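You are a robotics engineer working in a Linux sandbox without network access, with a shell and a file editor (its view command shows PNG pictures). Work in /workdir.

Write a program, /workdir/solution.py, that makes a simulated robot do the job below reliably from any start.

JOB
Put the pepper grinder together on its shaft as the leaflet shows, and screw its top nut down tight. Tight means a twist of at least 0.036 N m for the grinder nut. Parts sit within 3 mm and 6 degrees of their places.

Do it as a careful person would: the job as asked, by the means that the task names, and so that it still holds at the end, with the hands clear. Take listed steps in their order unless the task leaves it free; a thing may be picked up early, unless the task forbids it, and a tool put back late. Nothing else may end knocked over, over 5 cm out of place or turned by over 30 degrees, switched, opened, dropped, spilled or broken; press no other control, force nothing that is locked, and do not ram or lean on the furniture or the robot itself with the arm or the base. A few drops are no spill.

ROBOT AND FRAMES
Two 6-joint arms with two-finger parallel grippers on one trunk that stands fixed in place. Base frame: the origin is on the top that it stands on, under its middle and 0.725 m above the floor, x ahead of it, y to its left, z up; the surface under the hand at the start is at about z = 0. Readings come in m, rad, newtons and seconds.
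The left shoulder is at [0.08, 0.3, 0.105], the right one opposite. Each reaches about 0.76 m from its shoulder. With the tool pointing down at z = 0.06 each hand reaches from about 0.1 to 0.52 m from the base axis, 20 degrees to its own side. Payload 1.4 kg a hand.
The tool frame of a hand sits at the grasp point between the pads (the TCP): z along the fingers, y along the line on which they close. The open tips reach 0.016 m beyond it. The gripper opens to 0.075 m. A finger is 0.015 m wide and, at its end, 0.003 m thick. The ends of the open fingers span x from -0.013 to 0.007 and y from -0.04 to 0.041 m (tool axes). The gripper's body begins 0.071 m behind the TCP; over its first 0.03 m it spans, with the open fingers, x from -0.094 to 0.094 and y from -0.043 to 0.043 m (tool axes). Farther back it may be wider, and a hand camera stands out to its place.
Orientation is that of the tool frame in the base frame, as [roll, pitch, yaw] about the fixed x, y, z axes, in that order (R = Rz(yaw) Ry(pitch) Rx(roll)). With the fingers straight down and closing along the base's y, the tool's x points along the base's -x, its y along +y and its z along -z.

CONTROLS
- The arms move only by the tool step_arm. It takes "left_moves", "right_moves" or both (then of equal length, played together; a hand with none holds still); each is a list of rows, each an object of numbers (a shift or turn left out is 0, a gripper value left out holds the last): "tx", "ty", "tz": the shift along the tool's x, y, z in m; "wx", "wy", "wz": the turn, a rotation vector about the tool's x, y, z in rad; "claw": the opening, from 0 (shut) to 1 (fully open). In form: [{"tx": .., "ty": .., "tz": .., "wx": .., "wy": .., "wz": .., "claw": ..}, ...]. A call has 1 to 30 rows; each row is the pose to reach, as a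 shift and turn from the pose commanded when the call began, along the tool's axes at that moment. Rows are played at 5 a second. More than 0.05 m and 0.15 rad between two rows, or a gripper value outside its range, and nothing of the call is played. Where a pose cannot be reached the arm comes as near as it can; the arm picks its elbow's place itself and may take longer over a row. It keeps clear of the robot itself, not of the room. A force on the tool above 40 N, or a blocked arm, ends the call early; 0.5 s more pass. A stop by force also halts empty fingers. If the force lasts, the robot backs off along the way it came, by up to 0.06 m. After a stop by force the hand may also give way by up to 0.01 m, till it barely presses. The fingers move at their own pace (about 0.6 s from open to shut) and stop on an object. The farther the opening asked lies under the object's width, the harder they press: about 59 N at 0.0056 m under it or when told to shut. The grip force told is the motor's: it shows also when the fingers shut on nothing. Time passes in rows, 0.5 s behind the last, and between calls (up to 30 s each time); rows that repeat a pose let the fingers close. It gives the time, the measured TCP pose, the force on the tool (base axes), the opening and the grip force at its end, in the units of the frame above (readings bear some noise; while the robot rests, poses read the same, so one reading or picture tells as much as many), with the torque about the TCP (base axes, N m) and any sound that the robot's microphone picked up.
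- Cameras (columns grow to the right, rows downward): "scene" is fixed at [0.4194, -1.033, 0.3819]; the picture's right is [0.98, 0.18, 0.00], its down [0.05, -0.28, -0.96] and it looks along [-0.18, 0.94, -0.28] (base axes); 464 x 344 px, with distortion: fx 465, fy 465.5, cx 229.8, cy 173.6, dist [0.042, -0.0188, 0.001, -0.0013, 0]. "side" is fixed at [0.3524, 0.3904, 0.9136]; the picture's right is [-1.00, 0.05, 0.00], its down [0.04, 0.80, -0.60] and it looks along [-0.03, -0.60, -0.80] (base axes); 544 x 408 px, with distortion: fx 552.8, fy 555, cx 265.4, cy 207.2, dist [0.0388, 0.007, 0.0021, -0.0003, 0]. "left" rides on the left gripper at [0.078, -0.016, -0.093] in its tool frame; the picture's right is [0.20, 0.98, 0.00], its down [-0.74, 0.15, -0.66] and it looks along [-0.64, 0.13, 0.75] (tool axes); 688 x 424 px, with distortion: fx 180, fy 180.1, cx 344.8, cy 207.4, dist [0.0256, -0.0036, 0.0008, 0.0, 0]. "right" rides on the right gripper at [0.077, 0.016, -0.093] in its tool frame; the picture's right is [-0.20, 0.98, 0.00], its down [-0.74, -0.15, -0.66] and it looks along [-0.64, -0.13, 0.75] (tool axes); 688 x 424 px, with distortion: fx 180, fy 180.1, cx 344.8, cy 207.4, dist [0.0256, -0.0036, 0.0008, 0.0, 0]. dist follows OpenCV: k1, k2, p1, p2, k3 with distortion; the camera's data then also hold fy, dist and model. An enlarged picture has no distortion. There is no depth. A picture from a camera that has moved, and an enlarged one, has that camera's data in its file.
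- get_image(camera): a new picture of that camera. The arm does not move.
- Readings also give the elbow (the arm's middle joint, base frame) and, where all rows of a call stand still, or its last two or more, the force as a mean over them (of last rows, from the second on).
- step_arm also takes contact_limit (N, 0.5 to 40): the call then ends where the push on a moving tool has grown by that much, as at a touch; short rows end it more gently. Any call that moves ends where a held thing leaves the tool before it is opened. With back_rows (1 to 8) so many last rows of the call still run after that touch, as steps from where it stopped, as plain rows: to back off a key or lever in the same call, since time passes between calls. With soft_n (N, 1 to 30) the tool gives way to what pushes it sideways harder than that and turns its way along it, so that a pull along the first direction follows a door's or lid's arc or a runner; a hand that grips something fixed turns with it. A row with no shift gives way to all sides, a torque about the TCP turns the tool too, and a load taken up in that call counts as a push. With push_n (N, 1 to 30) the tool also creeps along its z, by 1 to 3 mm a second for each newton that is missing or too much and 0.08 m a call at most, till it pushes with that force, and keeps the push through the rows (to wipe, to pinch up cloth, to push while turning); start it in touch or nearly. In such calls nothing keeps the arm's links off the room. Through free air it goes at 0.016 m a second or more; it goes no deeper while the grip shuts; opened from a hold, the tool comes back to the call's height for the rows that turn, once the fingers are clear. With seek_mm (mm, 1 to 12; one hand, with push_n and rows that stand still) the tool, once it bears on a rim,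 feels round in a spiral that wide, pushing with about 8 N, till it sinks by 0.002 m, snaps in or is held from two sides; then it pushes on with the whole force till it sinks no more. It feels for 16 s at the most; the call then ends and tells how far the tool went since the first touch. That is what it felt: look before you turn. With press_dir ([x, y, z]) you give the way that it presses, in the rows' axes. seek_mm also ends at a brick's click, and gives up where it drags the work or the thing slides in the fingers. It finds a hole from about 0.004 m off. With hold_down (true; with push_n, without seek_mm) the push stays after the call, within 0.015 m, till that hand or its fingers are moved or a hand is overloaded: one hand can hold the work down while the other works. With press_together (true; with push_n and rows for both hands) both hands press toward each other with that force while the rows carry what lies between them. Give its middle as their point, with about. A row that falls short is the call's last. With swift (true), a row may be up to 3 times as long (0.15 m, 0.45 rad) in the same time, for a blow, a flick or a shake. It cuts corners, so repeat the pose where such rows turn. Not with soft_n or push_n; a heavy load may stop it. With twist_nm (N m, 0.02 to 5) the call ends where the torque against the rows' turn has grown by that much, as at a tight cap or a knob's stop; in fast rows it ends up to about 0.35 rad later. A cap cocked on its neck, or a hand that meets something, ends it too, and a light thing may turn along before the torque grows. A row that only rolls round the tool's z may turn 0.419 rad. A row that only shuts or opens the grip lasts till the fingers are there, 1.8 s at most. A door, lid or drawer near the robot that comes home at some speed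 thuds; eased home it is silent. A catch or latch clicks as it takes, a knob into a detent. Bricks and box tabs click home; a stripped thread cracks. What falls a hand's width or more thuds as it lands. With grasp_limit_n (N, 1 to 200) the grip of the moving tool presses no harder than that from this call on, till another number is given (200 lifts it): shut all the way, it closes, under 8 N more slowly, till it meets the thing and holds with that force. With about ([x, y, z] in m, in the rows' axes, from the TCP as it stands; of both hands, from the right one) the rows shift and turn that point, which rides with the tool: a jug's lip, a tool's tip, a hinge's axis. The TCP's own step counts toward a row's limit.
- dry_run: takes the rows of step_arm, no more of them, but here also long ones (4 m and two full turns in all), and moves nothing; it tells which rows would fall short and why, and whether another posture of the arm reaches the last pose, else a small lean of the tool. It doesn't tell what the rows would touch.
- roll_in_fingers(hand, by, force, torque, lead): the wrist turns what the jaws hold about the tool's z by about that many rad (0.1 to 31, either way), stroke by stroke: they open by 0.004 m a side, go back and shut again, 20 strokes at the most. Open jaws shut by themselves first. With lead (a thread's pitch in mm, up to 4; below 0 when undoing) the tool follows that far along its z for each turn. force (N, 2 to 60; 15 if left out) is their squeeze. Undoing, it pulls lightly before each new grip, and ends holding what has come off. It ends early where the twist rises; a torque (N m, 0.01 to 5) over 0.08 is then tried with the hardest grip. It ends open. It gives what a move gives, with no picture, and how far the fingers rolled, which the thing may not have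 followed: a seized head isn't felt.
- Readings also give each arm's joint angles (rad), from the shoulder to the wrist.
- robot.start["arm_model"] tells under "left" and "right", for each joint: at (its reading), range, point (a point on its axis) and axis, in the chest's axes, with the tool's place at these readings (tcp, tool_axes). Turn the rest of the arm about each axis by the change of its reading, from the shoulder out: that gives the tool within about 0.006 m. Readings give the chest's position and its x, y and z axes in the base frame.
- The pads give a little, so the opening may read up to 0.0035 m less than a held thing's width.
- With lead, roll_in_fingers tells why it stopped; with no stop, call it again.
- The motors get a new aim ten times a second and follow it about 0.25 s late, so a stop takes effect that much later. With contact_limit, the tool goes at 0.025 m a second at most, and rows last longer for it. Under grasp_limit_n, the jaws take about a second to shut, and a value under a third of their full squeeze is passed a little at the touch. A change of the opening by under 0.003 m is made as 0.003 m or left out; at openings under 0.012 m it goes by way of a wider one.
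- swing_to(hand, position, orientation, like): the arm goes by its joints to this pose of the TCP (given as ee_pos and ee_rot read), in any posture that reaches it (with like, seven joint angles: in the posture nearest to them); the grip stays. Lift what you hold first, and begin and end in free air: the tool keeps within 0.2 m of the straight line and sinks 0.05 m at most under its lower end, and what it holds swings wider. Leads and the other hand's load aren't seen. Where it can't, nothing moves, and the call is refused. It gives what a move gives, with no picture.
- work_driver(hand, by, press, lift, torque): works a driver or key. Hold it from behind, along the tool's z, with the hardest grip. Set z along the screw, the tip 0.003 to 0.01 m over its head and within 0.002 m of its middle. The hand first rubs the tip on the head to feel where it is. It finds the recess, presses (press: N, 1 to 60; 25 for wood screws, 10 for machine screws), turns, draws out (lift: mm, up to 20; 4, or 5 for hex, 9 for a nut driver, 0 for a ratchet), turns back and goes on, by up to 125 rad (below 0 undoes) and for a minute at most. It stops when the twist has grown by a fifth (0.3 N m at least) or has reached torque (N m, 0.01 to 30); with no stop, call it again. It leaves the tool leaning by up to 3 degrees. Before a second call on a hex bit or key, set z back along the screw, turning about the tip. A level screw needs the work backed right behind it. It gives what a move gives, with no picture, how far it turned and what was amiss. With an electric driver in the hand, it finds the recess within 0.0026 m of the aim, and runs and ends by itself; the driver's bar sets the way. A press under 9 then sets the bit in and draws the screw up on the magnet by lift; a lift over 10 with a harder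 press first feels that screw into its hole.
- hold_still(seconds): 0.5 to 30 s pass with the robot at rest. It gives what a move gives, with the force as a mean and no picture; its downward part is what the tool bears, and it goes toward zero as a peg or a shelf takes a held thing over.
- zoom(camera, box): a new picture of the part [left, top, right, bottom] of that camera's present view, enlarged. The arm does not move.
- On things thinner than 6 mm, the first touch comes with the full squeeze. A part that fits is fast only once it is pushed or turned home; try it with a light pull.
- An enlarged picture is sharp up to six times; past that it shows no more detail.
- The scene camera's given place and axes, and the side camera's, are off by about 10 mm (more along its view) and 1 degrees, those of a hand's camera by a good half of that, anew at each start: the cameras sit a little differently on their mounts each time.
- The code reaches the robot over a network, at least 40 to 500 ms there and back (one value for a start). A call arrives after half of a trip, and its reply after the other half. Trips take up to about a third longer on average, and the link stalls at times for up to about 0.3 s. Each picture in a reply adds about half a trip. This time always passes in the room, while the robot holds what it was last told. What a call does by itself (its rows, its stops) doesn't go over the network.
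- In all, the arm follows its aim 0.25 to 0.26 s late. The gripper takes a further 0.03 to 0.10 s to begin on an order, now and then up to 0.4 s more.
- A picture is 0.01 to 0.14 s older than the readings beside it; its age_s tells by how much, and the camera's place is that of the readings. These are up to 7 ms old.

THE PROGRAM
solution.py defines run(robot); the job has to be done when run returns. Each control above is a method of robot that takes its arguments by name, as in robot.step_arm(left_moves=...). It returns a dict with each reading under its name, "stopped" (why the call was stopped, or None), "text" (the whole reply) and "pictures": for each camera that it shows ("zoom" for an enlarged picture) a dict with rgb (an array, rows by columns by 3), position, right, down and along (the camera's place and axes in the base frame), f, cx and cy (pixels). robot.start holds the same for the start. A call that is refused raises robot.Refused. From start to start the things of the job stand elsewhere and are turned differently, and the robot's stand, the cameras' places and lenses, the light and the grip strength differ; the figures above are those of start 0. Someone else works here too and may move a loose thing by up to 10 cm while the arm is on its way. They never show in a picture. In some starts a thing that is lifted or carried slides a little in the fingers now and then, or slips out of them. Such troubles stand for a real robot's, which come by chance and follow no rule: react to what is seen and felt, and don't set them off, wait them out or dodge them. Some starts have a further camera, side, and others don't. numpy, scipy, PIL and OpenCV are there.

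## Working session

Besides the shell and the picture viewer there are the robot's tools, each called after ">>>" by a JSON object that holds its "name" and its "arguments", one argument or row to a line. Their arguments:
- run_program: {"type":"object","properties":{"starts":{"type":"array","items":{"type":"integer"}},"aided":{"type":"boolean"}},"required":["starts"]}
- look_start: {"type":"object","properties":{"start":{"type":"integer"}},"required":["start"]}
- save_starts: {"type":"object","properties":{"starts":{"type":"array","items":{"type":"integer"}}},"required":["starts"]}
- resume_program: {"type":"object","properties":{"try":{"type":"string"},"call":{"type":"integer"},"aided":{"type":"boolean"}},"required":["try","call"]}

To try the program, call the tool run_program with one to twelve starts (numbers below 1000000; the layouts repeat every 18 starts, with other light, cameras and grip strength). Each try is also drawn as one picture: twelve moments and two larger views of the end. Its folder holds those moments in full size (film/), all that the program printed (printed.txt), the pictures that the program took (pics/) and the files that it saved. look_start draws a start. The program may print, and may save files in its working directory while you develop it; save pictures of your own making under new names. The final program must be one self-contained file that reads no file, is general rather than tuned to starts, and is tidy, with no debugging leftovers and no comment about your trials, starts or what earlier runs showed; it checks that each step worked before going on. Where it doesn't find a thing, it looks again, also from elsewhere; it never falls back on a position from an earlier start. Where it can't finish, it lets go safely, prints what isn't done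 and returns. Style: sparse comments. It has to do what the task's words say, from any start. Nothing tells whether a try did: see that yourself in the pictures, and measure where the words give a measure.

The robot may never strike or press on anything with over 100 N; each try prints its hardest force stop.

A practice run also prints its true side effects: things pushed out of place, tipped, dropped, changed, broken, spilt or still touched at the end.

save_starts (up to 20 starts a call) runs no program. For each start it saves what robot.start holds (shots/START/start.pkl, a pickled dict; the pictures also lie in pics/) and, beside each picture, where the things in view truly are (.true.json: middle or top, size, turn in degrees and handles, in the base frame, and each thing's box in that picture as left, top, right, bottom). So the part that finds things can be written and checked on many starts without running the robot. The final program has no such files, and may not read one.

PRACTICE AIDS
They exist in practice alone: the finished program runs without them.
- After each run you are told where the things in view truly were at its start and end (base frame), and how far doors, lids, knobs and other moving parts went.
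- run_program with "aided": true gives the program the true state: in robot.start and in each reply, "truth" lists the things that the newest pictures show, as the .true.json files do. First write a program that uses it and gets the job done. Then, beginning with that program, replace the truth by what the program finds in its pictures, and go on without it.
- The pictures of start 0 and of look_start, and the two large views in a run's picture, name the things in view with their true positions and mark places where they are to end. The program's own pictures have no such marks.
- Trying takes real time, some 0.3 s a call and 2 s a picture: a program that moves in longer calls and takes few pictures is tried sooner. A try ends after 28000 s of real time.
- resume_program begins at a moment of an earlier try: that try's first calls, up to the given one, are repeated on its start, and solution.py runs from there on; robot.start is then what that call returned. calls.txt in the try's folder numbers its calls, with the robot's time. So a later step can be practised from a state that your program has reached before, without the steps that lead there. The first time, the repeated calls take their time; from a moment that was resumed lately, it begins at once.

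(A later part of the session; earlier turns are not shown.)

```bash
cd /workdir && cat dev/src/e_arm.py && cat dev/xrun.py dev/xjob.py dev/build.sh && cat dev/exp7.py
```

```text
SHOULDER = np.array([0.02, 0, 0.105])
UPPER_ARM = np.array([0, 0, 0.264])
FOREARM = np.array([-0.06, 0, 0.245])
WRIST = np.array([0, 0, 0.074])
HAND = np.array([0.044, 0, 0.1663])
ROOT_BALLS, ARM_BALLS = 5, 14

# The arm's errors: its base, joint offsets, sag per N m, what changes with posture, the camera's mount.
BASE, ZERO, SAG, DRIFT, MOUNT = (slice(k, k + 6) for k in range(0, 30, 6))
DRIFT_SIGMA = np.array([0.2, 0.2, 0.2, 0.25, 0.25, 0.25]) * DEG


class Arm:
    """One arm: its kinematics, what is known of its errors, and its motions."""

    def __init__(self, robot, side):
        self.robot, self.side = robot, side
        start = robot.start
        model = start["arm_model"][side]
        self.foot = (np.array(model["point"][0]) + start["chest position"]) * [1, 1, 0]
        limits = np.array(model["range"])[[0, 1, 3, 4, 5, 6]]
        limits[0], limits[4] = np.abs(limits[0]).min() * np.array([-1, 1]), limits[4] - np.pi / 2
        self.low, self.high = limits.T
        self.errors = np.zeros(30)
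        self.cov = spread([0.01, 0.01, 0.004], [DEG, DEG, 2 * DEG], [1.5 * DEG] * 6,
                          np.array([1e-3, 0.1, 0.2, 0.6, 0.6, 1e-3]) * DEG, DRIFT_SIGMA,
                          [0.004] * 3, [0.5 * DEG] * 3)
        self.q = None
        self.take(start)
        self.lens = start["pictures"][side]
        self.mount = inv(self.reading) @ camera_pose(self.lens)
        self.load = None
        self.calibrated = False
        self.find_fingers(self.lens)

    def links(self, q):
        """The places of shoulder, elbow and wrist pitch, the wrist's frame and the tool's pose."""
        yaw = about(2, q[..., 0])
        pitches = [yaw @ about(1, q[..., 1:k].sum(-1)) for k in (2, 3, 4)]
        shoulder = self.foot + yaw @ SHOULDER
        elbow = shoulder + pitches[0] @ UPPER_ARM
        pitch = elbow + pitches[1] @ FOREARM
        wrist = pose(pitches[2], pitch + pitches[2] @ WRIST)
        R = pitches[2] @ about(0, q[..., 4]) @ about(2, q[..., 5])
        return shoulder, elbow, pitch, wrist, pose(R, wrist[..., :3, 3] + R @ HAND)

    def solve(self, T):
        """The joint angles for tool poses; a pose beyond reach gets an elbow angle out of range."""
        R = T[..., :3, :3]
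        wrist = T[..., :3, 3] - R @ HAND - self.foot
        yaw = np.arctan2(wrist[..., 1], wrist[..., 0])
        M = about(2, -yaw) @ R
        pitch = np.arctan2(M[..., 0, 2], M[..., 2, 2]) % (2 * np.pi)
        out = np.hypot(wrist[..., 0], wrist[..., 1]) - WRIST[2] * np.sin(pitch) - SHOULDER[0]
        up = wrist[..., 2] - WRIST[2] * np.cos(pitch) - SHOULDER[2]
        a, b = UPPER_ARM[2], np.linalg.norm(FOREARM)
        bend = np.arccos(np.clip((out ** 2 + up ** 2 - a * a - b * b) / (2 * a * b), -1, 1))
        shoulder = np.arctan2(out, up) - np.arctan2(b * np.sin(bend), a + b * np.cos(bend))
        elbow = bend + np.arctan2(-FOREARM[0], FOREARM[2])
        return np.stack([yaw, shoulder, elbow, pitch - shoulder - elbow,
                         -np.arcsin(np.clip(M[..., 1, 2], -1, 1)), np.arctan2(M[..., 1, 0], M[..., 1, 1])], -1)

    def slack(self, q):
        """How far the joints are from their ends and the arm from being stretched out."""
        return np.minimum(np.minimum(q - self.low, self.high - q).min(-1), q[..., 2] - 0.42)

    def bent(self, q, errors):
        shoulder, elbow, pitch, wrist, tool = self.links(q)
        hand = apply(tool, [-HAND[0], 0, -0.085])
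        out = about(2, q[..., 0])[..., :, 0]
        weights = ((elbow, 12.0), (pitch, 8.0), (wrist[..., :3, 3], 5.0), (hand, 7.0))
        torque = np.zeros_like(q)
        for k, joint in enumerate((shoulder, elbow, pitch)):
            torque[..., k + 1] = sum(w * ((p - joint) * out).sum(-1) for p, w in weights[k:])
        torque[..., 4] = 7.0 * (np.cross(hand - wrist[..., :3, 3], -UP) * wrist[..., :3, 0]).sum(-1)
        return errors[ZERO] + errors[DRIFT] + errors[SAG] * (torque - [0, 6, 5, 0, 0, 0])

    def stand(self, errors):
        return nudged(pose(p=self.foot), errors[BASE]) @ pose(p=-self.foot)

    def tool_at(self, q, errors=None):
        """The true pose of the tool at these joint readings."""
        errors = self.errors if errors is None else errors
        return self.stand(errors) @ self.links(q + self.bent(q, errors))[-1]

    def joints_for(self, T):
        """The joint readings at which the tool truly has this pose."""
        q = self.solve(inv(self.stand(self.errors)) @ T)
        return q - self.bent(q - self.bent(q, self.errors), self.errors)

    def eye(self, errors=None):
        """The true pose of the camera in the tool's frame."""
        return nudged(np.eye(4), (self.errors if errors is None else errors)[MOUNT]) @ self.mount

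    def camera_at(self, q, errors=None):
        return self.tool_at(q, errors) @ self.eye(errors)

    @property
    def tool(self):
        return self.tool_at(self.q)

    @property
    def held(self):
        return Estimate(self.tool @ self.load.T, None, self.load.shape)

    def sensitivity(self):
        here = self.camera_at(self.q)
        return np.array([offset(self.camera_at(self.q, self.errors + 1e-5 * d), here) for d in np.eye(30)]).T / 1e-5

    def camera(self):
        H = self.sensitivity()
        return Estimate(self.camera_at(self.q), H @ self.cov @ H.T + spread([0.15 * MM] * 3, [0.04 * DEG] * 3))

    def learn(self, seen):
        """Corrects the errors by a camera pose that was fitted, starting from self.camera()."""
        H, expected, eye = self.sensitivity(), self.camera(), self.eye()
        gain = self.cov @ H.T @ np.linalg.inv(expected.cov)
        for _ in range(2):
            self.errors = self.errors + gain @ (offset(seen.T, self.camera_at(self.q)))
        self.cov = self.cov - gain @ (expected.cov - seen.cov) @ gain.T
        if self.load:
            self.load.T = self.eye() @ inv(eye) @ self.load.T

    def find_fingers(self, picture):
        """Corrects the camera's mount by where its picture shows the open fingers."""
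        view, k = View(picture, Estimate(self.eye())), slice(MOUNT.start, MOUNT.start + 3)
        fingers = Estimate(np.eye(4), spread([0.004] * 3, [1e-4] * 3), gripper_shape(self.width))
        search(view, fingers)
        fit([view], [fingers], (4, 3, 2, 2, 2))
        if support(view, fingers)[0] > 0.5:
            gain = self.cov[:, k] @ np.linalg.inv(self.cov[k, k] + 4 * fingers.cov[:3, :3] + spread([0.3 * MM] * 3))
            self.errors = self.errors - gain @ fingers.at
            self.cov = self.cov - gain @ self.cov[k]

    def take(self, reply):
        """Takes over the readings of a reply."""
        turn = Rotation.from_euler("xyz", reply[self.side + "_ee_rot"]).as_matrix()
        self.reading = pose(turn, reply[self.side + "_ee_pos"])
        self.width = reply[self.side + "_width"]
        self.squeeze = reply[self.side + "_finger_force"]
        q = self.solve(self.reading)
        if self.q is not None:
            keep = np.ones(30)
            keep[DRIFT] = np.exp(-np.linalg.norm(q - self.q) / 1.5)
            self.errors = self.errors * keep
            self.cov = self.cov * np.outer(keep, keep)
            self.cov[DRIFT, DRIFT] += np.diag((1 - keep[DRIFT] ** 2) * DRIFT_SIGMA ** 2)
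        self.q = q

    def balls(self, q, width, coarse=False):
        """Centres and radii of balls that cover the arm, the hand and the fingers, in this order."""
        shoulder, elbow, pitch, wrist, tool = self.links(q + self.bent(q, self.errors))
        along = np.linspace(0, 1, 6)[:, None]
        centres = [self.foot + np.array([[0.35], [1]]) * (shoulder - self.foot)[..., None, :],
                   shoulder[..., None, :] + along[1:5] * (elbow - shoulder)[..., None, :],
                   elbow[..., None, :] + along * (pitch - elbow)[..., None, :] + 0.03 * np.sin(np.pi * along) * UP,
                   apply(wrist, [[-0.04, 0, 0], [-0.065, 0, 0]])]
        radii = [0.05, 0.05, 0.045, 0.045, 0.045, 0.055, 0.065, 0.06, 0.05, 0.045, 0.045, 0.045, 0.036, 0.036]
        eye = apply(self.eye(), [0, 0, -0.012])
        stalk = np.c_[eye + np.linspace(0.2, 0.8, 6)[:, None] * ([-HAND[0], 0, -0.115] - eye), np.full(6, 0.008)]
        if coarse:
            hand = np.r_[[(*eye, 0.02), (-0.044, 0, -0.085, 0.07), (-0.044, 0, -0.15, 0.035)], stalk[::2],
                         [(x, side * (width / 2 + 0.004), z, r) for side in (-1, 1) for x, z, r in
                          ((-0.002, 0.004, 0.015), (-0.016, -0.022, 0.026), (-0.06, -0.045, 0.035))]]
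        else:
            fingers = [(FINGER_BALLS + [0, width / 2, 0, 0]) * [1, side, 1, 1] for side in (-1, 1)]
            hand = np.vstack([[(*eye, 0.017)], stalk, PALM_BALLS, *fingers])
        centres = np.concatenate(centres + [apply(tool, hand[:, :3])], -2)
        return apply(self.stand(self.errors), centres), np.r_[radii, hand[:, 3]]

    def command(self, rows, **options):
        reply = self.robot.step_arm(**{self.side + "_moves": rows}, **options)
        self.take(reply)
        return reply["stopped"]

    def play(self, path, rest=0, claw=None, **options):
        """Runs through these joint readings, one row each. Returns why it stopped early, if it did."""
        poses = self.links(np.asarray(path))[-1]
        origin = self.reading
        while len(poses):
            steps = inv(origin) @ poses[:30 - rest]
            values = np.c_[steps[:, :3, 3], rotvec(steps[:, :3, :3])]
            count = int(np.argmax(np.r_[np.linalg.norm(values[:, 3:], axis=1) > 2.5, True]))
            rows = [dict(zip(("tx", "ty", "tz", "wx", "wy", "wz"), map(float, v))) for v in values[:count]]
            if claw is not None:
                rows[0]["claw"] = float(np.clip(claw / OPENING, 0, 1))
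            origin, poses = poses[count - 1], poses[count:]
            stopped = self.command(rows + rows[-1:] * (0 if len(poses) else rest), **options)
            if stopped:
                return stopped
        return None

    def swing(self, q, speed=0.035, **options):
        """Goes straight in joint space."""
        path = np.linspace(self.q, q, 40)
        poses = self.links(path)[-1]
        steps = inv(poses[:-1]) @ poses[1:]
        pace = np.maximum(np.linalg.norm(steps[:, :3, 3], axis=1) / speed,
                          np.linalg.norm(rotvec(steps[:, :3, :3]), axis=1) / 0.13).max()
        return self.play(np.linspace(self.q, q, int(pace * 39) + 2)[1:], **options)

    def line(self, T, speed=0.02, start=None):
        """Joint readings along the straight line to a true tool pose."""
        start = self.tool if start is None else start
        d = offset(T, start)
        count = int(max(np.linalg.norm(d[:3]) / speed, np.linalg.norm(d[3:]) / 0.1)) + 1
        return self.joints_for(np.array([nudged(start, d * (k + 1) / count) for k in range(count)]))

    def move(self, T, speed=0.02, **options):
        return self.play(self.line(T, speed), **options)

    def settle(self, T, within=0.5 * MM, tries=4):
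        """Corrects the pose till the readings agree with it."""
        for _ in range(tries):
            d = offset(T, self.tool)
            if np.linalg.norm(d[:3]) < within and np.linalg.norm(d[3:]) < 0.7 * DEG:
                break
            self.move(T, rest=1)

    def shift(self, d, speed=0.02):
        return self.move(shifted(self.tool, d), speed, rest=1)

    def set_claw(self, width, **options):
        return self.command([{"claw": float(np.clip(width / OPENING, 0, 1))}], **options)


# ---- dev only: logging, state pickles, resume
import io, os
_SH={id(v):('S',k) for k,v in SHAPES.items()}; _SH.update({id(globals()[k]):('G',k) for k in ('BOARD','SHEET','LEAFLET','DISC','SHAFT','POST','PALM')})
class _P(pickle.Pickler):
    def persistent_id(s,o):
        if isinstance(o,Spy): return ('R','')
        if isinstance(o,View): return ('V','')
        if isinstance(o,type) and o.__name__ in ('Job','Scene','Planner','Arm','Estimate','Balls'): return ('G',o.__name__)
        return _SH.get(id(o))
def load_job(f,robot):
    class U(pickle.Unpickler):
        def persistent_load(s,p): return {'R':lambda:robot,'V':lambda:None,'S':lambda:SHAPES[p[1]],'G':lambda:globals()[p[1]]}[p[0]]()
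    job=U(open(f,'rb')).load(); job.scene.views=[]; return job
def dump_job(job,f):
    lens=[a.lens for a in job.scene.arms]
    for a in job.scene.arms: a.lens=dict(a.lens,rgb=np.zeros(a.lens['rgb'].shape[:2]+(0,),np.uint8))
    try: _P(open(f,'wb')).dump(job)
    finally:
        for a,l in zip(job.scene.arms,lens): a.lens=l
CTX=dict(job=None,robot=None,t0=time.time(),depth=0)
def tr(name):
    t=CTX['robot'].truth.get(NAMES[name])
    return '%s y%s t%s'%(t['centre'],t.get('yaw'),t.get('tilt')) if t else '-'
def mine(name):
    r=CTX['robot']
    if 'grinder board' not in r.truth or NAMES[name] not in r.truth: return np.full(3,np.nan)
    return apply(to_mine(r.truth,CTX['job'].scene.board),r.truth[NAMES[name]]['centre'])
def wrap(cls,fn,after=None,before=None):
    f=getattr(cls,fn)
    def g(s,*a,**k):
        ctx=before(s,*a,**k) if before else None
        r=f(s,*a,**k)
        if after: after(s,r,ctx,*a,**k)
        return r
    setattr(cls,fn,g)
def L(*a): log('%4d'%CTX['robot'].n,*a)
_follow=follow; _support=support; LAST={}
def follow(view,body,cov,others=()):
    s=_follow(view,body,cov,others); LAST['share']=s; LAST.setdefault('shares',[]).append(round(s,2))
    if OVERLAYS or .25<s<.45: overlay(view,[body],'o_%04d_%s_%02d'%(CTX['robot'].n,([k for k,v in SHAPES.items() if v is body.shape]+['stack'])[0],s*100),others)
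    return s
def support(view,body,others=()):
    r=_support(view,body,others)
    if isinstance(body.shape,Union) and body.shape.pieces[0] is SHAPES['foot']: LAST.setdefault('foot',[]).append('%.2f/%d'%r); LAST['fv']=(view,body,others)
    if body.shape is BOARD: LAST['board']='%.2f/%d'%r
    return r
_recognise=recognise
def recognise(v,b,n,*a):
    r=_recognise(v,b,n,*a); LAST.setdefault('rec',{})[n]=r[1]; return r
def event(kind,**k):
    r=CTX['robot']; dump_job(CTX['job'],'ev_%04d.pkl'%r.n); r.keep.setdefault('events',[]).append(dict(kind=kind,call=r.n,**k))
def close_event():
    r=CTX['robot']; r.keep['events'][-1]['truth']=dict(r.truth)
OVERLAYS=False; RESUME=None
def _step(s):
    r=CTX['robot']; CTX['job']=s; dump_job(s,'state_%04d.pkl'%r.n); LAST.clear(); r.tag=NAMES[s.todo[0]] if s.arm.load or s.todo[0] in s.scene.loose and not s.scene.missing() else ''
    L('== step',s.todo[0],s.arm.side,'load' if s.arm.load else '','missing',s.scene.missing(),'clock %.0f real %.0f cpu %.0f'%(r.last['clock'],time.time()-CTX['t0'],time.process_time()))
wrap(Job,'step',before=_step)
def _insp(s,r,c,name,point):
    new=[n for n in c if n not in s.missing()]
    for n in new:
        e=s.foot if n=='foot' else s.loose[n]; L('  found',n,e.at*1e3,'tilt %.0f'%(angle(e.axis,UP)/DEG),'err',(e.at-mine(n))*1e3,'| truth',tr(n),'share %.2f'%(LAST['rec'][n] if n!='foot' else LAST['share']))
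    if not new: L('  nothing for',name,point*1e3,'truth at',mine(name)*1e3)
wrap(Scene,'inspect',_insp,lambda s,*a:s.missing())
def _look(s,r,c):
    d=offset(s.arm.camera_at(s.arm.q),c)
    if np.linalg.norm(d[:3])>.003 or np.linalg.norm(d[3:])>.6*DEG or float(LAST['board'][:4])<.5: L('  look',LAST['board'],d*[1e3,1e3,1e3,57,57,57])
wrap(Scene,'look',_look,lambda s:s.arm.camera_at(s.arm.q))
wrap(Job,'choose',lambda s,g,c,*a:L('  grip',s.arm.side,'lean %.0f'%((np.arctan2(g[2,0],g[2,2])%(2*np.pi)-np.pi)/DEG)))
wrap(Planner,'choose_mount',lambda s,r,c,arm:L('  mount score %.2f lean %.0f slide %.0f'%(r[0],(np.arctan2(r[1][2,0],r[1][2,2])%(2*np.pi)-np.pi)/DEG,r[2]*1e3)))
wrap(Planner,'choose_rest',lambda s,r,c,arm:L('  rest',None if r is None else (r[:3,3]*1e3,r[:3,2])))
wrap(Job,'track',lambda s,r,c,n,p,d:(close_event(),L('  track',n,'%.2f'%LAST['share'],'moved',np.round((p.at-c)*1e3,1),'err',np.round((p.at-mine(n))*1e3,1))),lambda s,n,p,d:(event('track',name=n,T=p.T,doubt=d),p.at.copy())[1])
wrap(Job,'close_on',lambda s,r,c,n,f:L('  closed %.1f'%(s.arm.width*1e3),'%.0f N'%s.arm.squeeze) if f>15 else 0)
def _sl(s,r,c):
    LAST['load']='load %.2f/%d d%s %.1fdeg'%(max(LAST['shares']),len(LAST['shares']),np.round((s.arm.load.at-c[:3,3])*1e3,1),angle(s.arm.load.axis,c[:3,2])/DEG)
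    if not LAST.get('watching'): L('  ',LAST['load'])
wrap(Scene,'see_load',_sl,lambda s:(LAST.update(shares=[]),s.arm.load.T.copy())[1])
def _sf(s,r,c,*a,**k):
    LAST['seen']='foot %s d%s cam%s'%(' '.join(LAST['foot']),np.round((s.foot.at-c[0])[:2]*1e3,1),np.round((s.arm.camera_at(s.arm.q)-c[1])[:3,3]*1e3,1))
    if not LAST.get('watching'): L('  ',LAST['seen'])
    if OVERLAYS: overlay(LAST['fv'][0],[LAST['fv'][1]],'o_%04d_foot'%CTX['robot'].n,LAST['fv'][2])
wrap(Scene,'see_foot',_sf,lambda s,*a,**k:(LAST.update(foot=[]),(s.foot.at.copy(),s.arm.camera_at(s.arm.q)))[1])
def _w(s,r,c):
    close_event(); LAST['watching']=0; n=s.todo[0]; off=(s.arm.held.at-s.scene.seat(n)[:3,3])*1e3; a,b=(CTX['robot'].truth.get(NAMES[k],{}).get('centre',[np.nan]*3) for k in (n,'foot'))
    L('  watch',np.round(off,1),'true',np.round((np.array(a)-b)*1e3-[0,0,(s.scene.seat(n)[2,3]-s.scene.foot.at[2])*1e3],0),'tilt',np.round(s.arm.held.axis[:2]/DEG,1),CTX['robot'].truth.get(NAMES[n],{}).get('tilt'),LAST['load'],LAST['seen'])
wrap(Job,'watch',_w,lambda s:(event('watch'),LAST.update(watching=1)))
def _mv(s,r,c,T,speed=.015,exact=False):
    if speed<=.002 or (exact and s.arm.load and np.linalg.norm(offset(s.arm.tool,T)[:3])>.001): L('  probe' if speed<=.002 else '  exact','off',np.round(offset(s.arm.tool,T)[:3]*1e3,1),np.round(offset(s.arm.tool,T)[3:]/DEG,1),'lift %.1f'%(s.lift(s.todo[0])*1e3),'F',CTX['robot'].last[s.arm.side+'_force'])
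wrap(Job,'move',_mv)
wrap(Job,'measure',lambda s,r,c,n:close_event() or L('  measure',n,'above %.1f beside %.1f aslant %.1f'%(r[0]*1e3,r[1]*1e3,r[2]/DEG),LAST['shares'],'| truth',tr(n),'foot',tr('foot')),lambda s,n:(event('measure',name=n),LAST.update(shares=[])))
wrap(Job,'see_nut',lambda s,r,c,n:L('  nut gap %.2f z %.2f'%(r*1e3,n.at[2]*1e3),LAST['shares'],'| truth',tr('nut'),'foot',tr('foot')),lambda s,n:LAST.update(shares=[]))
_st=Job.step
def _guarded(s):
    try: _st(s)
    except Exception:
        L('!! trouble',traceback.format_exc().strip().split('\n')[-1],'width %.1f'%(s.arm.width*1e3),'shares',LAST.get('shares',[])[-8:],LAST.get('foot'),'| truth',tr(s.todo[0]))
        log('      ',' | '.join(l for l in CTX['robot'].lastmove.split('\n') if not l.startswith(s.scene.other(s.arm).side) and not l.startswith('chest'))[:400]); LAST.update(watching=0); raise
Job.step=_guarded
def _allows(s,r,c,path):
    if not r:
        p=np.r_[[s.arm.q],path]; g=s.gaps(p); L('  not allowed: gaps',np.round(g[0]*1e3),np.round(g.min(0)*1e3),'slack %.2f'%s.arm.slack(p).min())
wrap(Space,'allows',_allows)
_run=run; _Job=Job
def run(robot):
    robot=Spy(robot); CTX['robot']=robot
    if RESUME:
        job=load_job(RESUME,robot); robot.n=int(RESUME[-8:-4]); job.scene.begin=lambda:None
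        def begin_once(): del job.scene.begin
        job.scene.begin=begin_once
        Job.__new__=lambda c,*a:job; Job.__init__=lambda s,r:None
    try: _run(robot)
    finally: L('end real %.0f cpu %.0f'%(time.time()-CTX['t0'],time.process_time())); robot.save()


# ---- dev only
import pickle, time, traceback
from PIL import Image
NAMES={'cone':'grinding cone','ring':'grinding ring','barrel':'grinder barrel','guide':'shaft guide','collar':'drive collar','head':'grinder head','nut':'grinder nut','foot':'grinder foot'}
np.set_printoptions(precision=2,suppress=True,linewidth=200)
LOG=open('log.txt','w')
def log(*a): print(*a,file=LOG,flush=True)
class Spy:
    def __init__(s,robot):
        s.r=robot; s.start=robot.start; s.Refused=robot.Refused; s.truth={t['name']:t for t in robot.start.get('truth',[])}; s.n=0; s.tag=''; s.last=robot.start; s.keep={}; s.lastmove=''
    def __getattr__(s,name):
        f=getattr(s.r,name)
        def g(**kw):
            r=f(**kw); s.n+=1
            for t in r.get('truth') or []:
                o=s.truth.get(t['name'])
                if o and np.linalg.norm(np.subtract(o['centre'],t['centre']))>.006 and t['name']!=s.tag: log('   MOVED',s.n,t['name'],o['centre'],t['centre'],t.get('tilt'))
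                s.truth[t['name']]=t
            if name=='step_arm': s.lastmove=r['text']
            if 'clock' in r: s.last=r
            if r.get('stopped'): log('   STOP',s.n,r['stopped'][:110])
            if 'sound' in r.get('text',''): log('   SOUND',s.n,[l for l in r['text'].split('\n') if 'sound' in l])
            return r
        return g
    def save(s): pickle.dump(dict(truth=s.truth,**s.keep),open('data.pkl','wb'))
def pack(v):
    pk=lambda e:(e.T,(e.shape.centres,e.shape.radii) if isinstance(e.shape,Balls) else None)
    return dict(jpg=cv2.imencode('.png',v.rgb)[1],f=v.f,c=v.c,bulge=v.bulge,T=v.camera.T,cov=v.camera.cov,riders=[(r.T,(r.shape.pieces[1].corners[:,1].min()+.0002)*2) for r in v.riders],blockers=[pk(b) for b in v.blockers])
def unpack(d):
    v=View(dict(rgb=cv2.imdecode(d['jpg'],1),f=d['f'][0],fy=d['f'][1],cx=d['c'][0]+.5,cy=d['c'][1]+.5),Estimate(d['T'],d['cov']),[Estimate(T,None,Balls(*b) if b else SHEET) for T,b in d['blockers']],[Estimate(T,None,gripper_shape(w,.0006)) for T,w in d['riders']])
    v.bulge=d['bulge']; return v
def overlay(view,bodies,name,others=()):
    im=view.rgb.copy()
    for b in bodies:
        P,u,n=view.outline(b,(*bodies,*others),gap=6)
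        if len(P)<2: continue
        s,c=view.find_edges(u,n,2,b.shape is BOARD)
        for p,ss,cc in zip(u,s,c): cv2.circle(im,tuple(np.round(p*8).astype(int)),8,(0,0,255) if cc>.3 and abs(ss)<1.2 else (255,0,0),-1,cv2.LINE_AA,3)
    Image.fromarray(im[::-1,::-1]).save(name+'.jpg',quality=88)
def to_mine(truth,board):
    b=truth['grinder board']; B=pose(about(2,b['yaw']*DEG),b['centre'][:2]+[0])
    if board.T[:3,0]@B[:3,0]<0: B=B@pose(about(2,np.pi))
    return board.T@inv(B)
def fixed_zoom(robot,cam,P,k=6):
    p=robot.start['pictures'].get(cam)
    if p is None: return
    u=View(p,Estimate(camera_pose(p))).project(np.array(P)); size=np.array(p['rgb'].shape[1::-1]); h=size/k/2; u=np.clip(u,h,size-h)
    r=robot.zoom(camera=cam,box=[int(round(x)) for x in np.r_[u-h,u+h]]); Image.fromarray(r['pictures']['zoom']['rgb']).save(f'f_{robot.n:03d}_{robot.tag}_{cam}.jpg')
#!/bin/bash
# usage: build.sh [extra files appended]
cd /workdir; cat dev/src/*.py > dev/sol.py; cat dev/sol.py "$@" > solution.py

RESUME='/workdir/runs/020_start3/state_0456.pkl'
def _rd(self):
    R=CTX['robot']
    nut = self.scene.mounted()["nut"]; nut.T = pose(p=nut.at)
    grip = self.choose("nut", self.planners["nut"].choose_regrip)
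    arm, lean = self.arm, angle(grip[:3, 2], -UP)
    self.reach_for("nut", nut, grip, NUT_OPENING)
    def square():
        closing = arm.tool[:3, 1]
        return pose(p=nut.at) @ holds("nut", np.arctan2(-closing[0], closing[1]), lean)
    def head():
        c=arm.tool[:3,1]; return np.arctan2(-c[0],c[1])/DEG
    def yaws():
        t=R.truth; return t['grinder nut']['yaw'],t['grinder foot']['yaw'],t['grinder foot']['centre'][:2],t['grinder foot']['tilt']
    def stroke(force,twist,press,most,back=True,pace=.1):
        if back: self.orbit(square(), nut.at, 1)
        gap=_see(self,nut); y0=yaws()
        arm.settle(square(), 0.7 * MM, 2)
        arm.set_claw(0, grasp_limit_n=force); h0=head(); tq0=R.last[arm.side+'_wrist_torque']; f0=R.last[arm.side+'_force']
        turns=np.arange(1,int(most/pace)+1)*pace
        path = pose(about(2, -turns), nut.at) @ pose(p=-nut.at) @ arm.tool
        score = rate(self.scene.space(arm, NUT_OPENING, without="nut"), path[None])
        n=np.argmin(np.r_[score>.3,False])
        st=arm.play(arm.joints_for(shifted(path[:n], -press * UP)), rest=1, **(dict(twist_nm=twist) if twist else {}))
        tq=R.last[arm.side+'_wrist_torque']; f=R.last[arm.side+'_force']; h1=head(); w=arm.width; sq=arm.squeeze
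        arm.set_claw(0.04); _see(self,nut); y1=yaws(); wr=lambda a:(a+180)%360-180
        L('grip %d(%.0f) twist %s press %.0f gap %.2f | hand %.0f of %.0f nut %.0f foot %.0f rel %.0f'%(force,sq,twist,press*1e3,gap*1e3,wr(h0-h1),turns[n-1]/DEG,wr(y0[0]-y1[0]),wr(y0[1]-y1[1]),wr(y1[0]-y1[1])),y1[2],y1[3],'tq',tq0,tq,'F',f0[2],f[2],'STOPPED' if st else '')
        return gap,st
    for tw in (.02,.03,.05,.08,.03,.05,.04): stroke(10,tw,.0018,2.6)
    for k in range(14):
        y=yaws(); g,st=stroke(10,.05 if k%2 else None,.0018,2.6)
        if abs((yaws()[1]-y[1]+180)%360-180)>8 or (st and g<.0005): break
    for tw in (.02,.04,.06,.08,.12,.16,.25): stroke(25,tw,0,.8,back=tw in(.02,.08,.25))
    for f in (3,4,6,8,10): stroke(f,None,0,.6,back=f in (3,8))
    for tw in (.08,.15,.25): stroke(25,tw,.005,.6,back=tw==.08)
    for f,p in ((30,.005),(40,.01),(55,.018)): stroke(f,None,p,.6,back=f==30)
    self.move(square()); self.let_go('nut'); self.todo.clear()
def _see(s,nut):
    scene, head = s.scene, s.scene.mounted()["head"]
    view = scene.picture(np.r_[around(nut, 0.012), around(head, 0.002)])
    if _follow(view, nut, spread(0.004, 0.004, 0.001, [0.5 * DEG] * 3), [head]) < 0.35: raise Trouble("the nut is not where it was")
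    nut.T = pose(p=nut.at); scene.foot.T = pose(p=[*nut.at[:2], scene.foot.at[2]]); head = scene.mounted()["head"]
    _follow(view, head, spread([0.001] * 3, [DEG] * 3), [nut]); scene.stack["nut"] = inv(scene.foot.T) @ nut.T
    return nut.at[2] - head.at[2] - (seated("nut") - seated("head"))[2, 3]
Job.run_down=_rd
```

```bash
cd /workdir && cat dev/src/h_plan.py && cat dev/exp8.py && ls runs | tail -20 && grep -v "nut gap" runs/022_start3/log.txt | cut -c1-230 | tail -50
```

```text
TURNS = np.arange(24) * 15 * DEG
LEANS = np.arange(-24, 24) * 7.5 * DEG
TIPPINGS = np.arange(-3, 4)
FAIR = 0.15


def holds(name, turns=TURNS[:, None], leans=LEANS):
    """Tool poses that pinch a part, in its frame, by turn about its axis and lean toward it."""
    R = hand_poses(turns, leans)
    return pose(R, (HELD_AT[name] - SHAPES[name].height / 2) * UP - R @ PINCH)


def backed(T, distance):
    return T @ pose(p=[0, 0, -distance])


def opening(name):
    return min(2 * SHAPES[name].radius + 0.015, OPENING)


def standoff(name):
    return SHAPES[name].bound + 0.025


def rate(space, path):
    """How good each series of tool poses is (first axis: the series' steps); 0 if it can't be done."""
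    shape, path = path.shape[1:-2], path.reshape(len(path), -1, 4, 4)
    q = space.arm.joints_for(path)
    score = np.minimum(space.arm.slack(q).min(0) - 0.06, 0.3) / 0.3
    score[np.abs(np.diff(q, axis=0)).max((0, 2), initial=0) > 1.0] = 0
    for step in q:
        good = score > 0
        if good.any():
            score[good] = np.minimum(score[good], space.clearance(step[good], snug=8) / 0.02)
    return np.maximum(score, 0).reshape(shape)


class Planner:
    """Chooses grips. A part that can't be mounted from where it lies is set down on the board and taken anew."""

    def __init__(self, scene, name):
        self.scene, self.name, self.shape = scene, name, SHAPES[name]
        self.arms, self.setbacks = scene.arms, 0

    def varied(self, score):
        """After setbacks, other choices get their turn."""
        return score * self.scene.random.uniform(1 - min(0.15 * self.setbacks, 0.6), 1, np.shape(score))

    def rate_tools(self, arm, tools, part):
        """Scores for coming to these tool poses with open fingers and lifting from there."""
        back, score = standoff(self.name), np.zeros(tools.shape[:-2])
        sound = (np.abs(tools[..., 2, 1]) < 0.55) & (tools[..., 2, 2] < -0.2)
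        tools = tools[sound]
        space = self.scene.space(arm, opening(self.name), without=self.name)
        space.bodies.append((part, 0))
        if len(tools):
            path = np.array([tools, backed(tools, back / 2), backed(tools, back), shifted(tools, 0.04 * UP)])
            score[sound] = rate(space, path) * (1 - 0.3 * np.abs(tools[:, 2, 1]))
        return score

    def rate_grasps(self, arm, T):
        return self.rate_tools(arm, T @ holds(self.name), Estimate(T, None, self.shape))

    def rate_mounts(self, arm, grips):
        """Scores for threading the part with these tool poses in its frame, and how far it has to slide alone."""
        scene, name = self.scene, self.name
        space = scene.space(arm, opening(name), without=name)
        top, leans = SHAFT.height - SEAT[name], np.arctan2(grips[..., 2, 0], grips[..., 2, 2]) % (2 * np.pi) - np.pi
        sound = np.abs(leans - 33 * DEG) < 21 * DEG
        best, slide = np.zeros(grips.shape[:-2]), np.zeros(grips.shape[:-2])
        grips = grips[sound]
        for lift in (0.012, 0.007, 0.002, 0.0)[:3 if name == "guide" else 4] * bool(len(grips)):
            low = scene.seat(name, lift) @ grips
            path = np.array([low, scene.seat(name, (lift + top) / 2) @ grips, scene.seat(name, top + 0.025) @ grips,
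                             backed(low, self.shape.radius + 0.03)])
            score = np.zeros_like(best)
            score[sound] = rate(space, path) * (1 - 12 * lift) * (1 - ((leans[sound] - 35 * DEG) / (24 * DEG)) ** 2)
            slide[score > best], best = lift, np.maximum(best, score)
        return best, slide

    def free_places(self, count):
        """Places on the board, far from everything and from each other."""
        scene = self.scene
        points = apply(scene.board.T, grid(np.arange(-9, 10) * 0.02, np.arange(-5, 6) * 0.022, BOARD_TOP)).reshape(-1, 3)
        room = np.min([np.linalg.norm((points - part.at)[:, :2], axis=1) - part.shape.bound * (0.7, 1)[part is not scene.foot]
                       for part in scene.standing(self.name)], 0)
        out = np.linalg.norm(points - scene.arms[0].foot, axis=1)
        score, places = np.minimum(room - self.shape.bound - 0.015, 0.05) * (1.3 - np.abs(out - 0.3)), []
        while len(places) < count and score.max() > 0:
            places.append(points[score.argmax()])
            score = score * np.minimum(np.linalg.norm(points - places[-1], axis=1) / 0.1, 1)
        return places

    def rests(self, stage):
        """Poses to set the part down in: upright, or, a stage farther from the shaft, lying."""
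        axes = [UP] if stage == 0 else [heading(a) for a in TURNS[::2]]
        return [pose(level_frame(axis), place + depth_of(self.shape, axis) * UP)
                for place in self.free_places((14, 5)[stage]) for axis in axes]

    def stages(self):
        """For no, one and two regrasps: what a grip is worth by arm and lean, and the rests that it goes by."""
        worth = np.array([self.rate_mounts(arm, holds(self.name))[0].max(0) for arm in self.arms])
        yield worth, []
        for stage in range(2):
            before, rests = worth, []
            for T in self.rests(stage):
                takes = np.array([self.rate_grasps(arm, T).max(0) for arm in self.arms])
                onward = 0.6 * np.minimum(takes, before).max()
                puts = np.max([np.roll(takes, k, 1) * (1 - 0.04 * k * k) for k in TIPPINGS], 0)
                worth = np.maximum(worth, np.minimum(0.6 * puts, onward))
                rests += [(onward, T)] * int(onward > 0)
            yield worth, rests

    def choose_grasp(self, arms):
        """The score of the best grasp of the loose part, its arm, and its tool pose in the part's frame."""
        self.arms, part = arms, self.scene.loose[self.name]
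        ends = [part.T, part.T @ pose(about(0, np.pi))][:1 + (self.name in ALIKE_ENDS)]
        grasps = self.varied(np.array([[self.rate_grasps(arm, T) for arm in arms] for T in ends]))
        for worth, _ in self.stages():
            score = np.minimum(grasps, worth[:, None]) + 0.1 * grasps * worth[:, None]
            if score.max() > FAIR or not grasps.any():
                break
        end, k, turn, lean = np.unravel_index(score.argmax(), score.shape)
        part.T = ends[end]
        return score.max(), arms[k], holds(self.name)[turn, lean]

    def choose_regrip(self, arms):
        """Likewise for the part on the shaft."""
        part, grips = self.scene.mounted()[self.name], holds(self.name)
        score = self.varied(np.array([np.minimum(self.rate_tools(arm, part.T @ grips, part), self.rate_mounts(arm, grips)[0])
                                      for arm in arms]))
        k, turn, lean = np.unravel_index(score.argmax(), score.shape)
        return score.max(), arms[k], grips[turn, lean]

    def choose_mount(self, arm):
        """The score of the best way to thread the held part, the tool's pose in its frame, and its slide."""
        grips = pose(about(2, np.arange(72) * 5 * DEG)) @ inv(arm.load.T)
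        score, slide = self.rate_mounts(arm, grips)
        nearby = range(20) if self.name == "nut" else range(-6, 7)
        best = ndimage.minimum_filter1d(score, 3, mode="wrap") + 0.4 * np.mean([np.roll(score, k) for k in nearby], 0)
        k = self.varied(best * (score > 0)).argmax()
        return score[k], grips[k], slide[k]

    def choose_rest(self, arm):
        """The pose to let the held part go in: resting on the board, or tipped so that it falls to rest."""
        closing = arm.load.T[1, :3] * [1, 1, 0]
        spin = pose(about(2, np.arctan2(closing[0], closing[1])))
        best = (0, None)
        for _, rests in self.stages():
            for onward, T in rests:
                turned = T @ pose(about(2, TURNS if T[2, 2] > 0.5 else np.array([0, np.pi])))[:, None]
                tipped = turned @ pose(about(1, TIPPINGS * 7.5 * DEG)) @ spin
                for P in tipped.reshape(-1, 4, 4):
                    P[2, 3] = BOARD_TOP + depth_of(self.shape, P[:3, 2])
                score = self.rate_tools(arm, tipped @ inv(arm.load.T), Estimate(T, None, self.shape))
                score = self.varied(score * (1 - 0.04 * TIPPINGS ** 2))
                value = min(0.6 * score.max(), onward) + 0.1 * score.max() * onward
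                if value > best[0]:
                    best = (value, tipped.reshape(-1, 4, 4)[score.argmax()])
            if best[0] > FAIR / 2:
                break
        return best[1]

def run(robot):
    robot=Spy(robot); out=[]
    arm=Arm(robot,'left')
    arm.set_claw(0)
    for head,lean,p in ((0,25,(.38,.27)),(-30,20,(.36,.25))):
        arm.move(shifted(arm.tool,[0,0,.12-arm.tool[2,3]]),rest=1)
        T=pose(hand_poses(head*DEG,lean*DEG),[*p,.06]); arm.move(T,rest=1)
        st=arm.move(shifted(T,[0,0,-.075]),.005,contact_limit=5)
        arm.command([{}],twist_nm=5); q0=arm.q.copy(); cmd=arm.reading.copy()
        q1=arm.solve(backed(cmd,-.006))
        ways=[(3,0)]+[(j,a) for j in (3,4) for a in (-1.5,-3,-2,-1,0,1,2,3,2,1,0,-1,-2,-3,-1.5,0)]
        for j,a in ways:
            qc=q1+np.eye(6)[j]*a*DEG
            new=arm.links(qc)[-1]; s=inv(cmd)@new; v=np.r_[s[:3,3],rotvec(s[:3,:3])]
            row=dict(zip(("tx","ty","tz","wx","wy","wz"),map(float,v)))
            st=arm.command([row]*5); cmd=new
            if st: log('stopped',st); break
            r=robot.last; out.append((head,(j,a),arm.solve(cmd),arm.q.copy(),r['left_force'],r['left_wrist_torque'],None))
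    arm.move(shifted(arm.tool,[0,0,.08]))
    pickle.dump(out,open('k.pkl','wb'))
018_start1
019_start0
019_start10
019_start11
019_start2
019_start4
019_start5
020_start12
020_start13
020_start14
020_start15
020_start3
020_start6
020_start8
020_start9
021_start3
022_start3
023_start0
023_start22
024_start22
 994 grip 10(7) twist None press 2 gap -0.33 | hand 143 of 143 nut 20 foot 20 rel 24 [0.316, -0.032] 0 tq [0.07, -0.01, 0.0] [-0.01, 0.05, 0.01] F 0.2 3.2 
   STOP 1000 stopped in row 2 (right hand): the torque grew by the amount asked; the commanded pose is now the measured one
1002 grip 25(22) twist 0.02 press 0 gap -0.26 | hand 1 of 46 nut 2 foot 2 rel 24 [0.317, -0.03] 0 tq [0.11, 0.02, 0.0] [0.01, -0.05, -0.06] F 0.2 -0.2 STOPPED
   STOP 1007 stopped in row 9 (right hand): the torque grew by the amount asked; the commanded pose is now the measured one
1009 grip 25(21) twist 0.04 press 0 gap -0.34 | hand 44 of 46 nut 44 foot 44 rel 24 [0.316, -0.029] 0 tq [0.02, 0.09, 0.02] [0.11, -0.04, -0.05] F -0.1 -2.9 STOPPED
1016 grip 25(23) twist 0.06 press 0 gap -0.44 | hand 46 of 46 nut 46 foot 46 rel 24 [0.316, -0.031] 0 tq [-0.01, -0.04, 0.01] [0.05, -0.03, 0.05] F 0.9 0.5 
1023 grip 25(22) twist 0.08 press 0 gap -0.22 | hand 46 of 46 nut 46 foot 46 rel 24 [0.317, -0.032] 0 tq [0.03, 0.07, 0.0] [0.12, -0.01, 0.04] F 0.2 1.6 
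1030 grip 25(22) twist 0.12 press 0 gap -0.41 | hand 45 of 46 nut 45 foot 45 rel 24 [0.316, -0.033] 0 tq [0.09, -0.03, 0.04] [0.07, -0.06, 0.02] F 0.3 -0.8 
1037 grip 25(22) twist 0.16 press 0 gap -0.12 | hand 46 of 46 nut 45 foot 45 rel 24 [0.316, -0.032] 0 tq [0.16, -0.02, -0.02] [0.08, -0.03, 0.06] F -0.3 0.0 
1045 grip 25(22) twist 0.25 press 0 gap -0.22 | hand 45 of 46 nut 45 foot 45 rel 24 [0.318, -0.033] 0 tq [0.06, 0.04, 0.02] [0.07, -0.02, 0.05] F 0.1 1.8 
1053 grip 3(6) twist None press 0 gap -0.29 | hand 28 of 29 nut 4 foot 4 rel 24 [0.318, -0.033] 0 tq [-0.02, -0.04, 0.03] [-0.08, 0.1, 0.07] F 1.8 4.0 
1060 grip 4(5) twist None press 0 gap -0.07 | hand 28 of 29 nut 2 foot 2 rel 24 [0.318, -0.033] 0 tq [-0.01, 0.06, 0.01] [-0.03, 0.06, 0.05] F 0.1 0.6 
1066 grip 6(6) twist None press 0 gap -0.11 | hand 28 of 29 nut 3 foot 3 rel 24 [0.318, -0.034] 0 tq [0.06, -0.05, 0.02] [0.07, -0.03, 0.07] F 0.9 1.0 
1073 grip 8(9) twist None press 0 gap -0.34 | hand 28 of 29 nut 16 foot 17 rel 25 [0.319, -0.034] 0 tq [-0.07, 0.0, 0.02] [0.05, -0.13, 0.03] F 3.0 -1.0 
1078 grip 10(7) twist None press 0 gap -0.07 | hand 28 of 29 nut 12 foot 11 rel 24 [0.319, -0.036] 0 tq [0.1, 0.01, 0.02] [-0.03, -0.07, 0.01] F 0.1 0.3 
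   STOP 1083 stopped in row 3 (right hand): the torque grew by the amount asked; the commanded pose is now the measured one
1085 grip 25(22) twist 0.08 press 5 gap -0.33 | hand 9 of 29 nut -1 foot -1 rel 24 [0.319, -0.035] 0 tq [-0.09, 0.02, 0.0] [0.09, 0.04, 0.0] F 3.9 0.5 STOPPED
   MOVED 1090 grinder barrel [0.32, -0.036, 0.064] [0.319, -0.027, 0.064] 0
   MOVED 1090 shaft guide [0.319, -0.035, 0.1] [0.319, -0.027, 0.1] 0
   MOVED 1090 grinder head [0.319, -0.034, 0.123] [0.32, -0.026, 0.124] 0
   MOVED 1090 grinder nut [0.319, -0.035, 0.147] [0.319, -0.026, 0.148] 0
   MOVED 1090 grinder foot [0.319, -0.035, 0.08] [0.319, -0.026, 0.08] 0
1092 grip 25(23) twist 0.15 press 5 gap -0.34 | hand 28 of 29 nut 26 foot 26 rel 24 [0.319, -0.026] 0 tq [-0.03, 0.05, 0.03] [0.01, 0.05, 0.05] F 0.7 1.2 
   MOVED 1097 grinder barrel [0.319, -0.027, 0.064] [0.325, -0.022, 0.064] 0
   MOVED 1097 shaft guide [0.32, -0.026, 0.1] [0.326, -0.022, 0.1] 0
   MOVED 1097 grinder head [0.32, -0.025, 0.123] [0.326, -0.021, 0.124] 0
   MOVED 1097 grinder nut [0.32, -0.026, 0.147] [0.326, -0.021, 0.148] 0
   MOVED 1097 grinder foot [0.319, -0.026, 0.08] [0.326, -0.021, 0.08] 0
1099 grip 25(23) twist 0.25 press 5 gap -0.16 | hand 28 of 29 nut 28 foot 28 rel 24 [0.326, -0.021] 0 tq [0.06, -0.07, 0.0] [-0.12, -0.01, 0.06] F -0.5 3.4 
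   MOVED 1105 grinder nut [0.325, -0.022, 0.148] [0.324, -0.016, 0.147] 0
1107 grip 30(28) twist None press 5 gap -0.46 | hand 28 of 29 nut 25 foot 24 rel 24 [0.324, -0.016] 0 tq [-0.12, 0.07, 0.04] [-0.05, 0.03, 0.03] F 2.4 4.4 
   MOVED 1112 grinder barrel [0.323, -0.017, 0.064] [0.319, -0.005, 0.064] 1
   MOVED 1112 shaft guide [0.324, -0.017, 0.1] [0.32, -0.005, 0.1] 1
   MOVED 1112 grinder head [0.325, -0.016, 0.124] [0.322, -0.005, 0.124] 1
   MOVED 1112 grinder nut [0.324, -0.016, 0.148] [0.322, -0.005, 0.148] 1
   MOVED 1112 grinder foot [0.324, -0.016, 0.08] [0.32, -0.005, 0.08] 1
1114 grip 40(34) twist None press 10 gap -0.12 | hand 27 of 29 nut 27 foot 27 rel 24 [0.319, -0.005] 0 tq [0.1, -0.12, 0.03] [-0.09, 0.1, 0.07] F 0.3 8.5 
   MOVED 1119 grinder barrel [0.318, -0.006, 0.064] [0.317, 0.008, 0.067] 9
   MOVED 1119 shaft guide [0.32, -0.006, 0.1] [0.323, 0.01, 0.103] 9
   MOVED 1119 grinder head [0.321, -0.006, 0.124] [0.327, 0.011, 0.126] 9
   MOVED 1119 grinder nut [0.321, -0.006, 0.148] [0.33, 0.013, 0.15] 9
   MOVED 1119 grinder foot [0.32, -0.005, 0.08] [0.321, 0.009, 0.083] 9
   MOVED 1120 grinder barrel [0.317, 0.008, 0.067] [0.309, 0.005, 0.063] 0
   MOVED 1120 shaft guide [0.323, 0.01, 0.103] [0.31, 0.005, 0.1] 0
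   MOVED 1120 grinder head [0.327, 0.011, 0.126] [0.311, 0.005, 0.123] 0
   MOVED 1120 grinder nut [0.33, 0.013, 0.15] [0.311, 0.005, 0.147] 0
   MOVED 1120 grinder foot [0.321, 0.009, 0.083] [0.311, 0.005, 0.08] 0
1121 grip 55(58) twist None press 18 gap -0.20 | hand 28 of 29 nut 27 foot 27 rel 24 [0.311, 0.005] 0 tq [0.03, -0.08, -0.01] [-0.05, 0.13, 0.08] F 0.0 10.4 
   STOP 1125 stopped in row 2 (right hand): the held thing left the tool; the commanded pose is now the measured one
1128 end real 2107 cpu 40
```

```bash
cd /workdir && grep -v "nut gap" runs/022_start3/log.txt | grep -v STOP.[0-9] | cut -c1-200 | head -32; echo; grep -v "nut gap" runs/021_start3/log.txt | cut -c1-200 | head -40; ls runs/022_start3 | grep -v pkl | head; tail -5 runs/022_start3/printed.txt
```

```text
 456 == step nut right  missing [] clock 573 real 0 cpu 0
 459    foot 0.70/230 0.75/200 d[-0.5 -0.1] cam[-0.5 -0.6  0.2]
 459   measure nut above 5.4 beside 0.3 aslant 0.4 [0.71, 0.7] | truth [0.332, -0.092, 0.153] y-91.0 t0 foot [0.332, -0.092, 0.08] y-47.0 t0
 459   grip right lean 38
 464   track nut 0.71 moved [ 0.9 -0.  -0.8] err [ 0.5  0.2 -0.8]
 466   track nut 0.71 moved [-0.1 -0.4  0.1] err [ 0.4 -0.1 -0.6]
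 479 grip 10(7) twist 0.02 press 2 gap 5.25 | hand 143 of 143 nut 141 foot 4 rel 179 [0.332, -0.09] 0 tq [0.07, -0.06, 0.02] [-0.02, -0.02, 0.0] F 0.6 -0.3 
 488 grip 10(7) twist 0.03 press 2 gap 5.16 | hand 143 of 143 nut 143 foot 2 rel 38 [0.332, -0.089] 0 tq [0.13, -0.05, -0.01] [0.03, -0.03, 0.05] F 0.7 0.0 
 497 grip 10(12) twist 0.05 press 2 gap 4.64 | hand 143 of 143 nut 143 foot 3 rel -102 [0.332, -0.088] 0 tq [0.0, 0.04, 0.01] [0.02, 0.0, -0.04] F 0.2 0.7 
 507 grip 10(11) twist 0.08 press 2 gap 4.45 | hand 143 of 143 nut 143 foot 1 rel 116 [0.332, -0.087] 0 tq [0.05, -0.04, -0.02] [-0.04, 0.05, 0.01] F 0.1 4.0 
 516 grip 10(7) twist 0.03 press 2 gap 3.85 | hand 149 of 149 nut 148 foot 2 rel -30 [0.332, -0.086] 0 tq [0.09, -0.01, -0.01] [0.05, 0.05, 0.01] F -0.6 0.0 
 525 grip 10(11) twist 0.05 press 2 gap 3.41 | hand 149 of 149 nut 148 foot 1 rel -177 [0.332, -0.086] 0 tq [-0.01, -0.01, -0.01] [0.01, 0.02, 0.01] F -0.6 0.5 
 533 grip 10(12) twist 0.04 press 2 gap 3.06 | hand 149 of 149 nut 148 foot 2 rel 37 [0.332, -0.085] 0 tq [0.09, -0.01, 0.03] [0.01, 0.0, 0.01] F -0.9 4.6 
 542 grip 10(12) twist None press 2 gap 2.72 | hand 149 of 149 nut 148 foot 2 rel -109 [0.332, -0.084] 0 tq [0.08, -0.1, -0.02] [-0.02, -0.02, -0.02] F 0.6 0.6 
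 551 grip 10(6) twist 0.05 press 2 gap 2.26 | hand 149 of 149 nut 146 foot 1 rel 106 [0.332, -0.083] 0 tq [-0.03, 0.04, 0.02] [0.0, 0.0, 0.02] F 3.0 0.9 
 560 grip 10(12) twist None press 2 gap 1.83 | hand 149 of 149 nut 150 foot 2 rel -42 [0.333, -0.082] 0 tq [0.08, -0.08, 0.04] [0.06, -0.07, 0.01] F -0.8 0.5 
 570 grip 10(7) twist 0.05 press 2 gap 1.51 | hand 149 of 149 nut 149 foot 0 rel 169 [0.333, -0.082] 0 tq [0.02, 0.08, -0.02] [0.02, -0.01, 0.03] F -0.5 0.7 
 579 grip 10(12) twist None press 2 gap 1.11 | hand 149 of 149 nut 149 foot 2 rel 22 [0.333, -0.081] 0 tq [0.08, -0.01, -0.01] [0.01, -0.06, 0.0] F -0.1 0.9 
 589 grip 10(8) twist 0.05 press 2 gap 0.72 | hand 149 of 149 nut 150 foot 1 rel -127 [0.333, -0.081] 0 tq [0.12, -0.06, -0.04] [0.0, -0.07, -0.01] F -0.4 -0.1 
 599 grip 10(6) twist None press 2 gap 0.17 | hand 148 of 149 nut 149 foot 0 rel 84 [0.333, -0.081] 0 tq [0.04, 0.04, 0.0] [0.05, -0.02, 0.01] F 0.1 0.7 
 608 grip 10(12) twist 0.05 press 2 gap -0.26 | hand 21 of 149 nut 27 foot -1 rel 56 [0.333, -0.08] 0 tq [0.09, -0.08, 0.0] [0.08, 0.01, 0.0] F -0.5 -1.6 STOPPED
 615 grip 25(22) twist 0.02 press 0 gap -0.27 | hand 2 of 46 nut 2 foot 1 rel 55 [0.333, -0.08] 0 tq [0.04, 0.04, -0.02] [0.02, -0.03, -0.04] F -0.4 -0.3 STOPPED
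 620 grip 25(21) twist 0.04 press 0 gap -0.26 | hand 12 of 46 nut 15 foot 7 rel 47 [0.334, -0.081] 0 tq [0.0, 0.04, 0.0] [0.04, -0.03, -0.03] F 0.0 -1.8 STOPPED
 625 grip 25(20) twist 0.06 press 0 gap -0.01 | hand 45 of 46 nut 45 foot 44 rel 46 [0.334, -0.08] 0 tq [0.08, 0.03, 0.03] [-0.01, -0.01, 0.07] F 0.2 2.4 
 631 grip 25(22) twist 0.08 press 0 gap -0.18 | hand 46 of 46 nut 46 foot 45 rel 45 [0.334, -0.081] 0 tq [-0.01, -0.03, 0.02] [-0.11, -0.03, 0.01] F 0.2 1.4 
 636 grip 25(21) twist 0.12 press 0 gap -0.09 | hand 45 of 46 nut 45 foot 45 rel 45 [0.333, -0.08] 0 tq [0.05, -0.11, 0.0] [0.03, -0.1, 0.01] F 0.4 0.2 
 642 grip 25(22) twist 0.16 press 0 gap -0.16 | hand 46 of 46 nut 46 foot 46 rel 45 [0.333, -0.08] 0 tq [0.06, -0.05, 0.0] [0.04, -0.13, -0.01] F 0.7 -0.5 
 650 grip 25(21) twist 0.25 press 0 gap -0.18 | hand 45 of 46 nut 46 foot 45 rel 44 [0.337, -0.079] 0 tq [0.0, -0.09, -0.02] [-0.02, 0.08, 0.06] F 0.9 4.0 
 658 grip 3(5) twist None press 0 gap -0.20 | hand 28 of 29 nut 1 foot 2 rel 45 [0.337, -0.079] 0 tq [0.05, 0.08, 0.01] [-0.01, -0.03, 0.08] F 0.3 3.4 
 665 grip 4(5) twist None press 0 gap -0.54 | hand 28 of 29 nut 19 foot 18 rel 44 [0.337, -0.08] 0 tq [0.08, -0.14, 0.04] [-0.03, 0.03, 0.04] F -0.9 -0.5 
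 672 grip 6(4) twist None press 0 gap 0.03 | hand 28 of 29 nut 9 foot 9 rel 44 [0.336, -0.081] 0 tq [0.11, -0.04, 0.03] [0.03, -0.02, 0.08] F 0.0 0.0 
 680 grip 8(6) twist None press 0 gap -0.19 | hand 28 of 29 nut 21 foot 21 rel 44 [0.337, -0.083] 0 tq [0.06, 0.04, 0.04] [0.0, 0.01, 0.01] F -0.2 1.1 

 456 !! trouble TypeError: isinstance() arg 2 must be a type, a tuple of types, or a union width 33.0 shares [] None | truth [0.332, -0.092, 0.153] y-91.0 t0
       
 456 end real 594 cpu 1
calls.txt
film
film.png
log.txt
pics
printed.txt
solution.py
Setback: the nut is not where it was
Setback: the nut is not where it was
The grinder is put together and its nut is tight.
```

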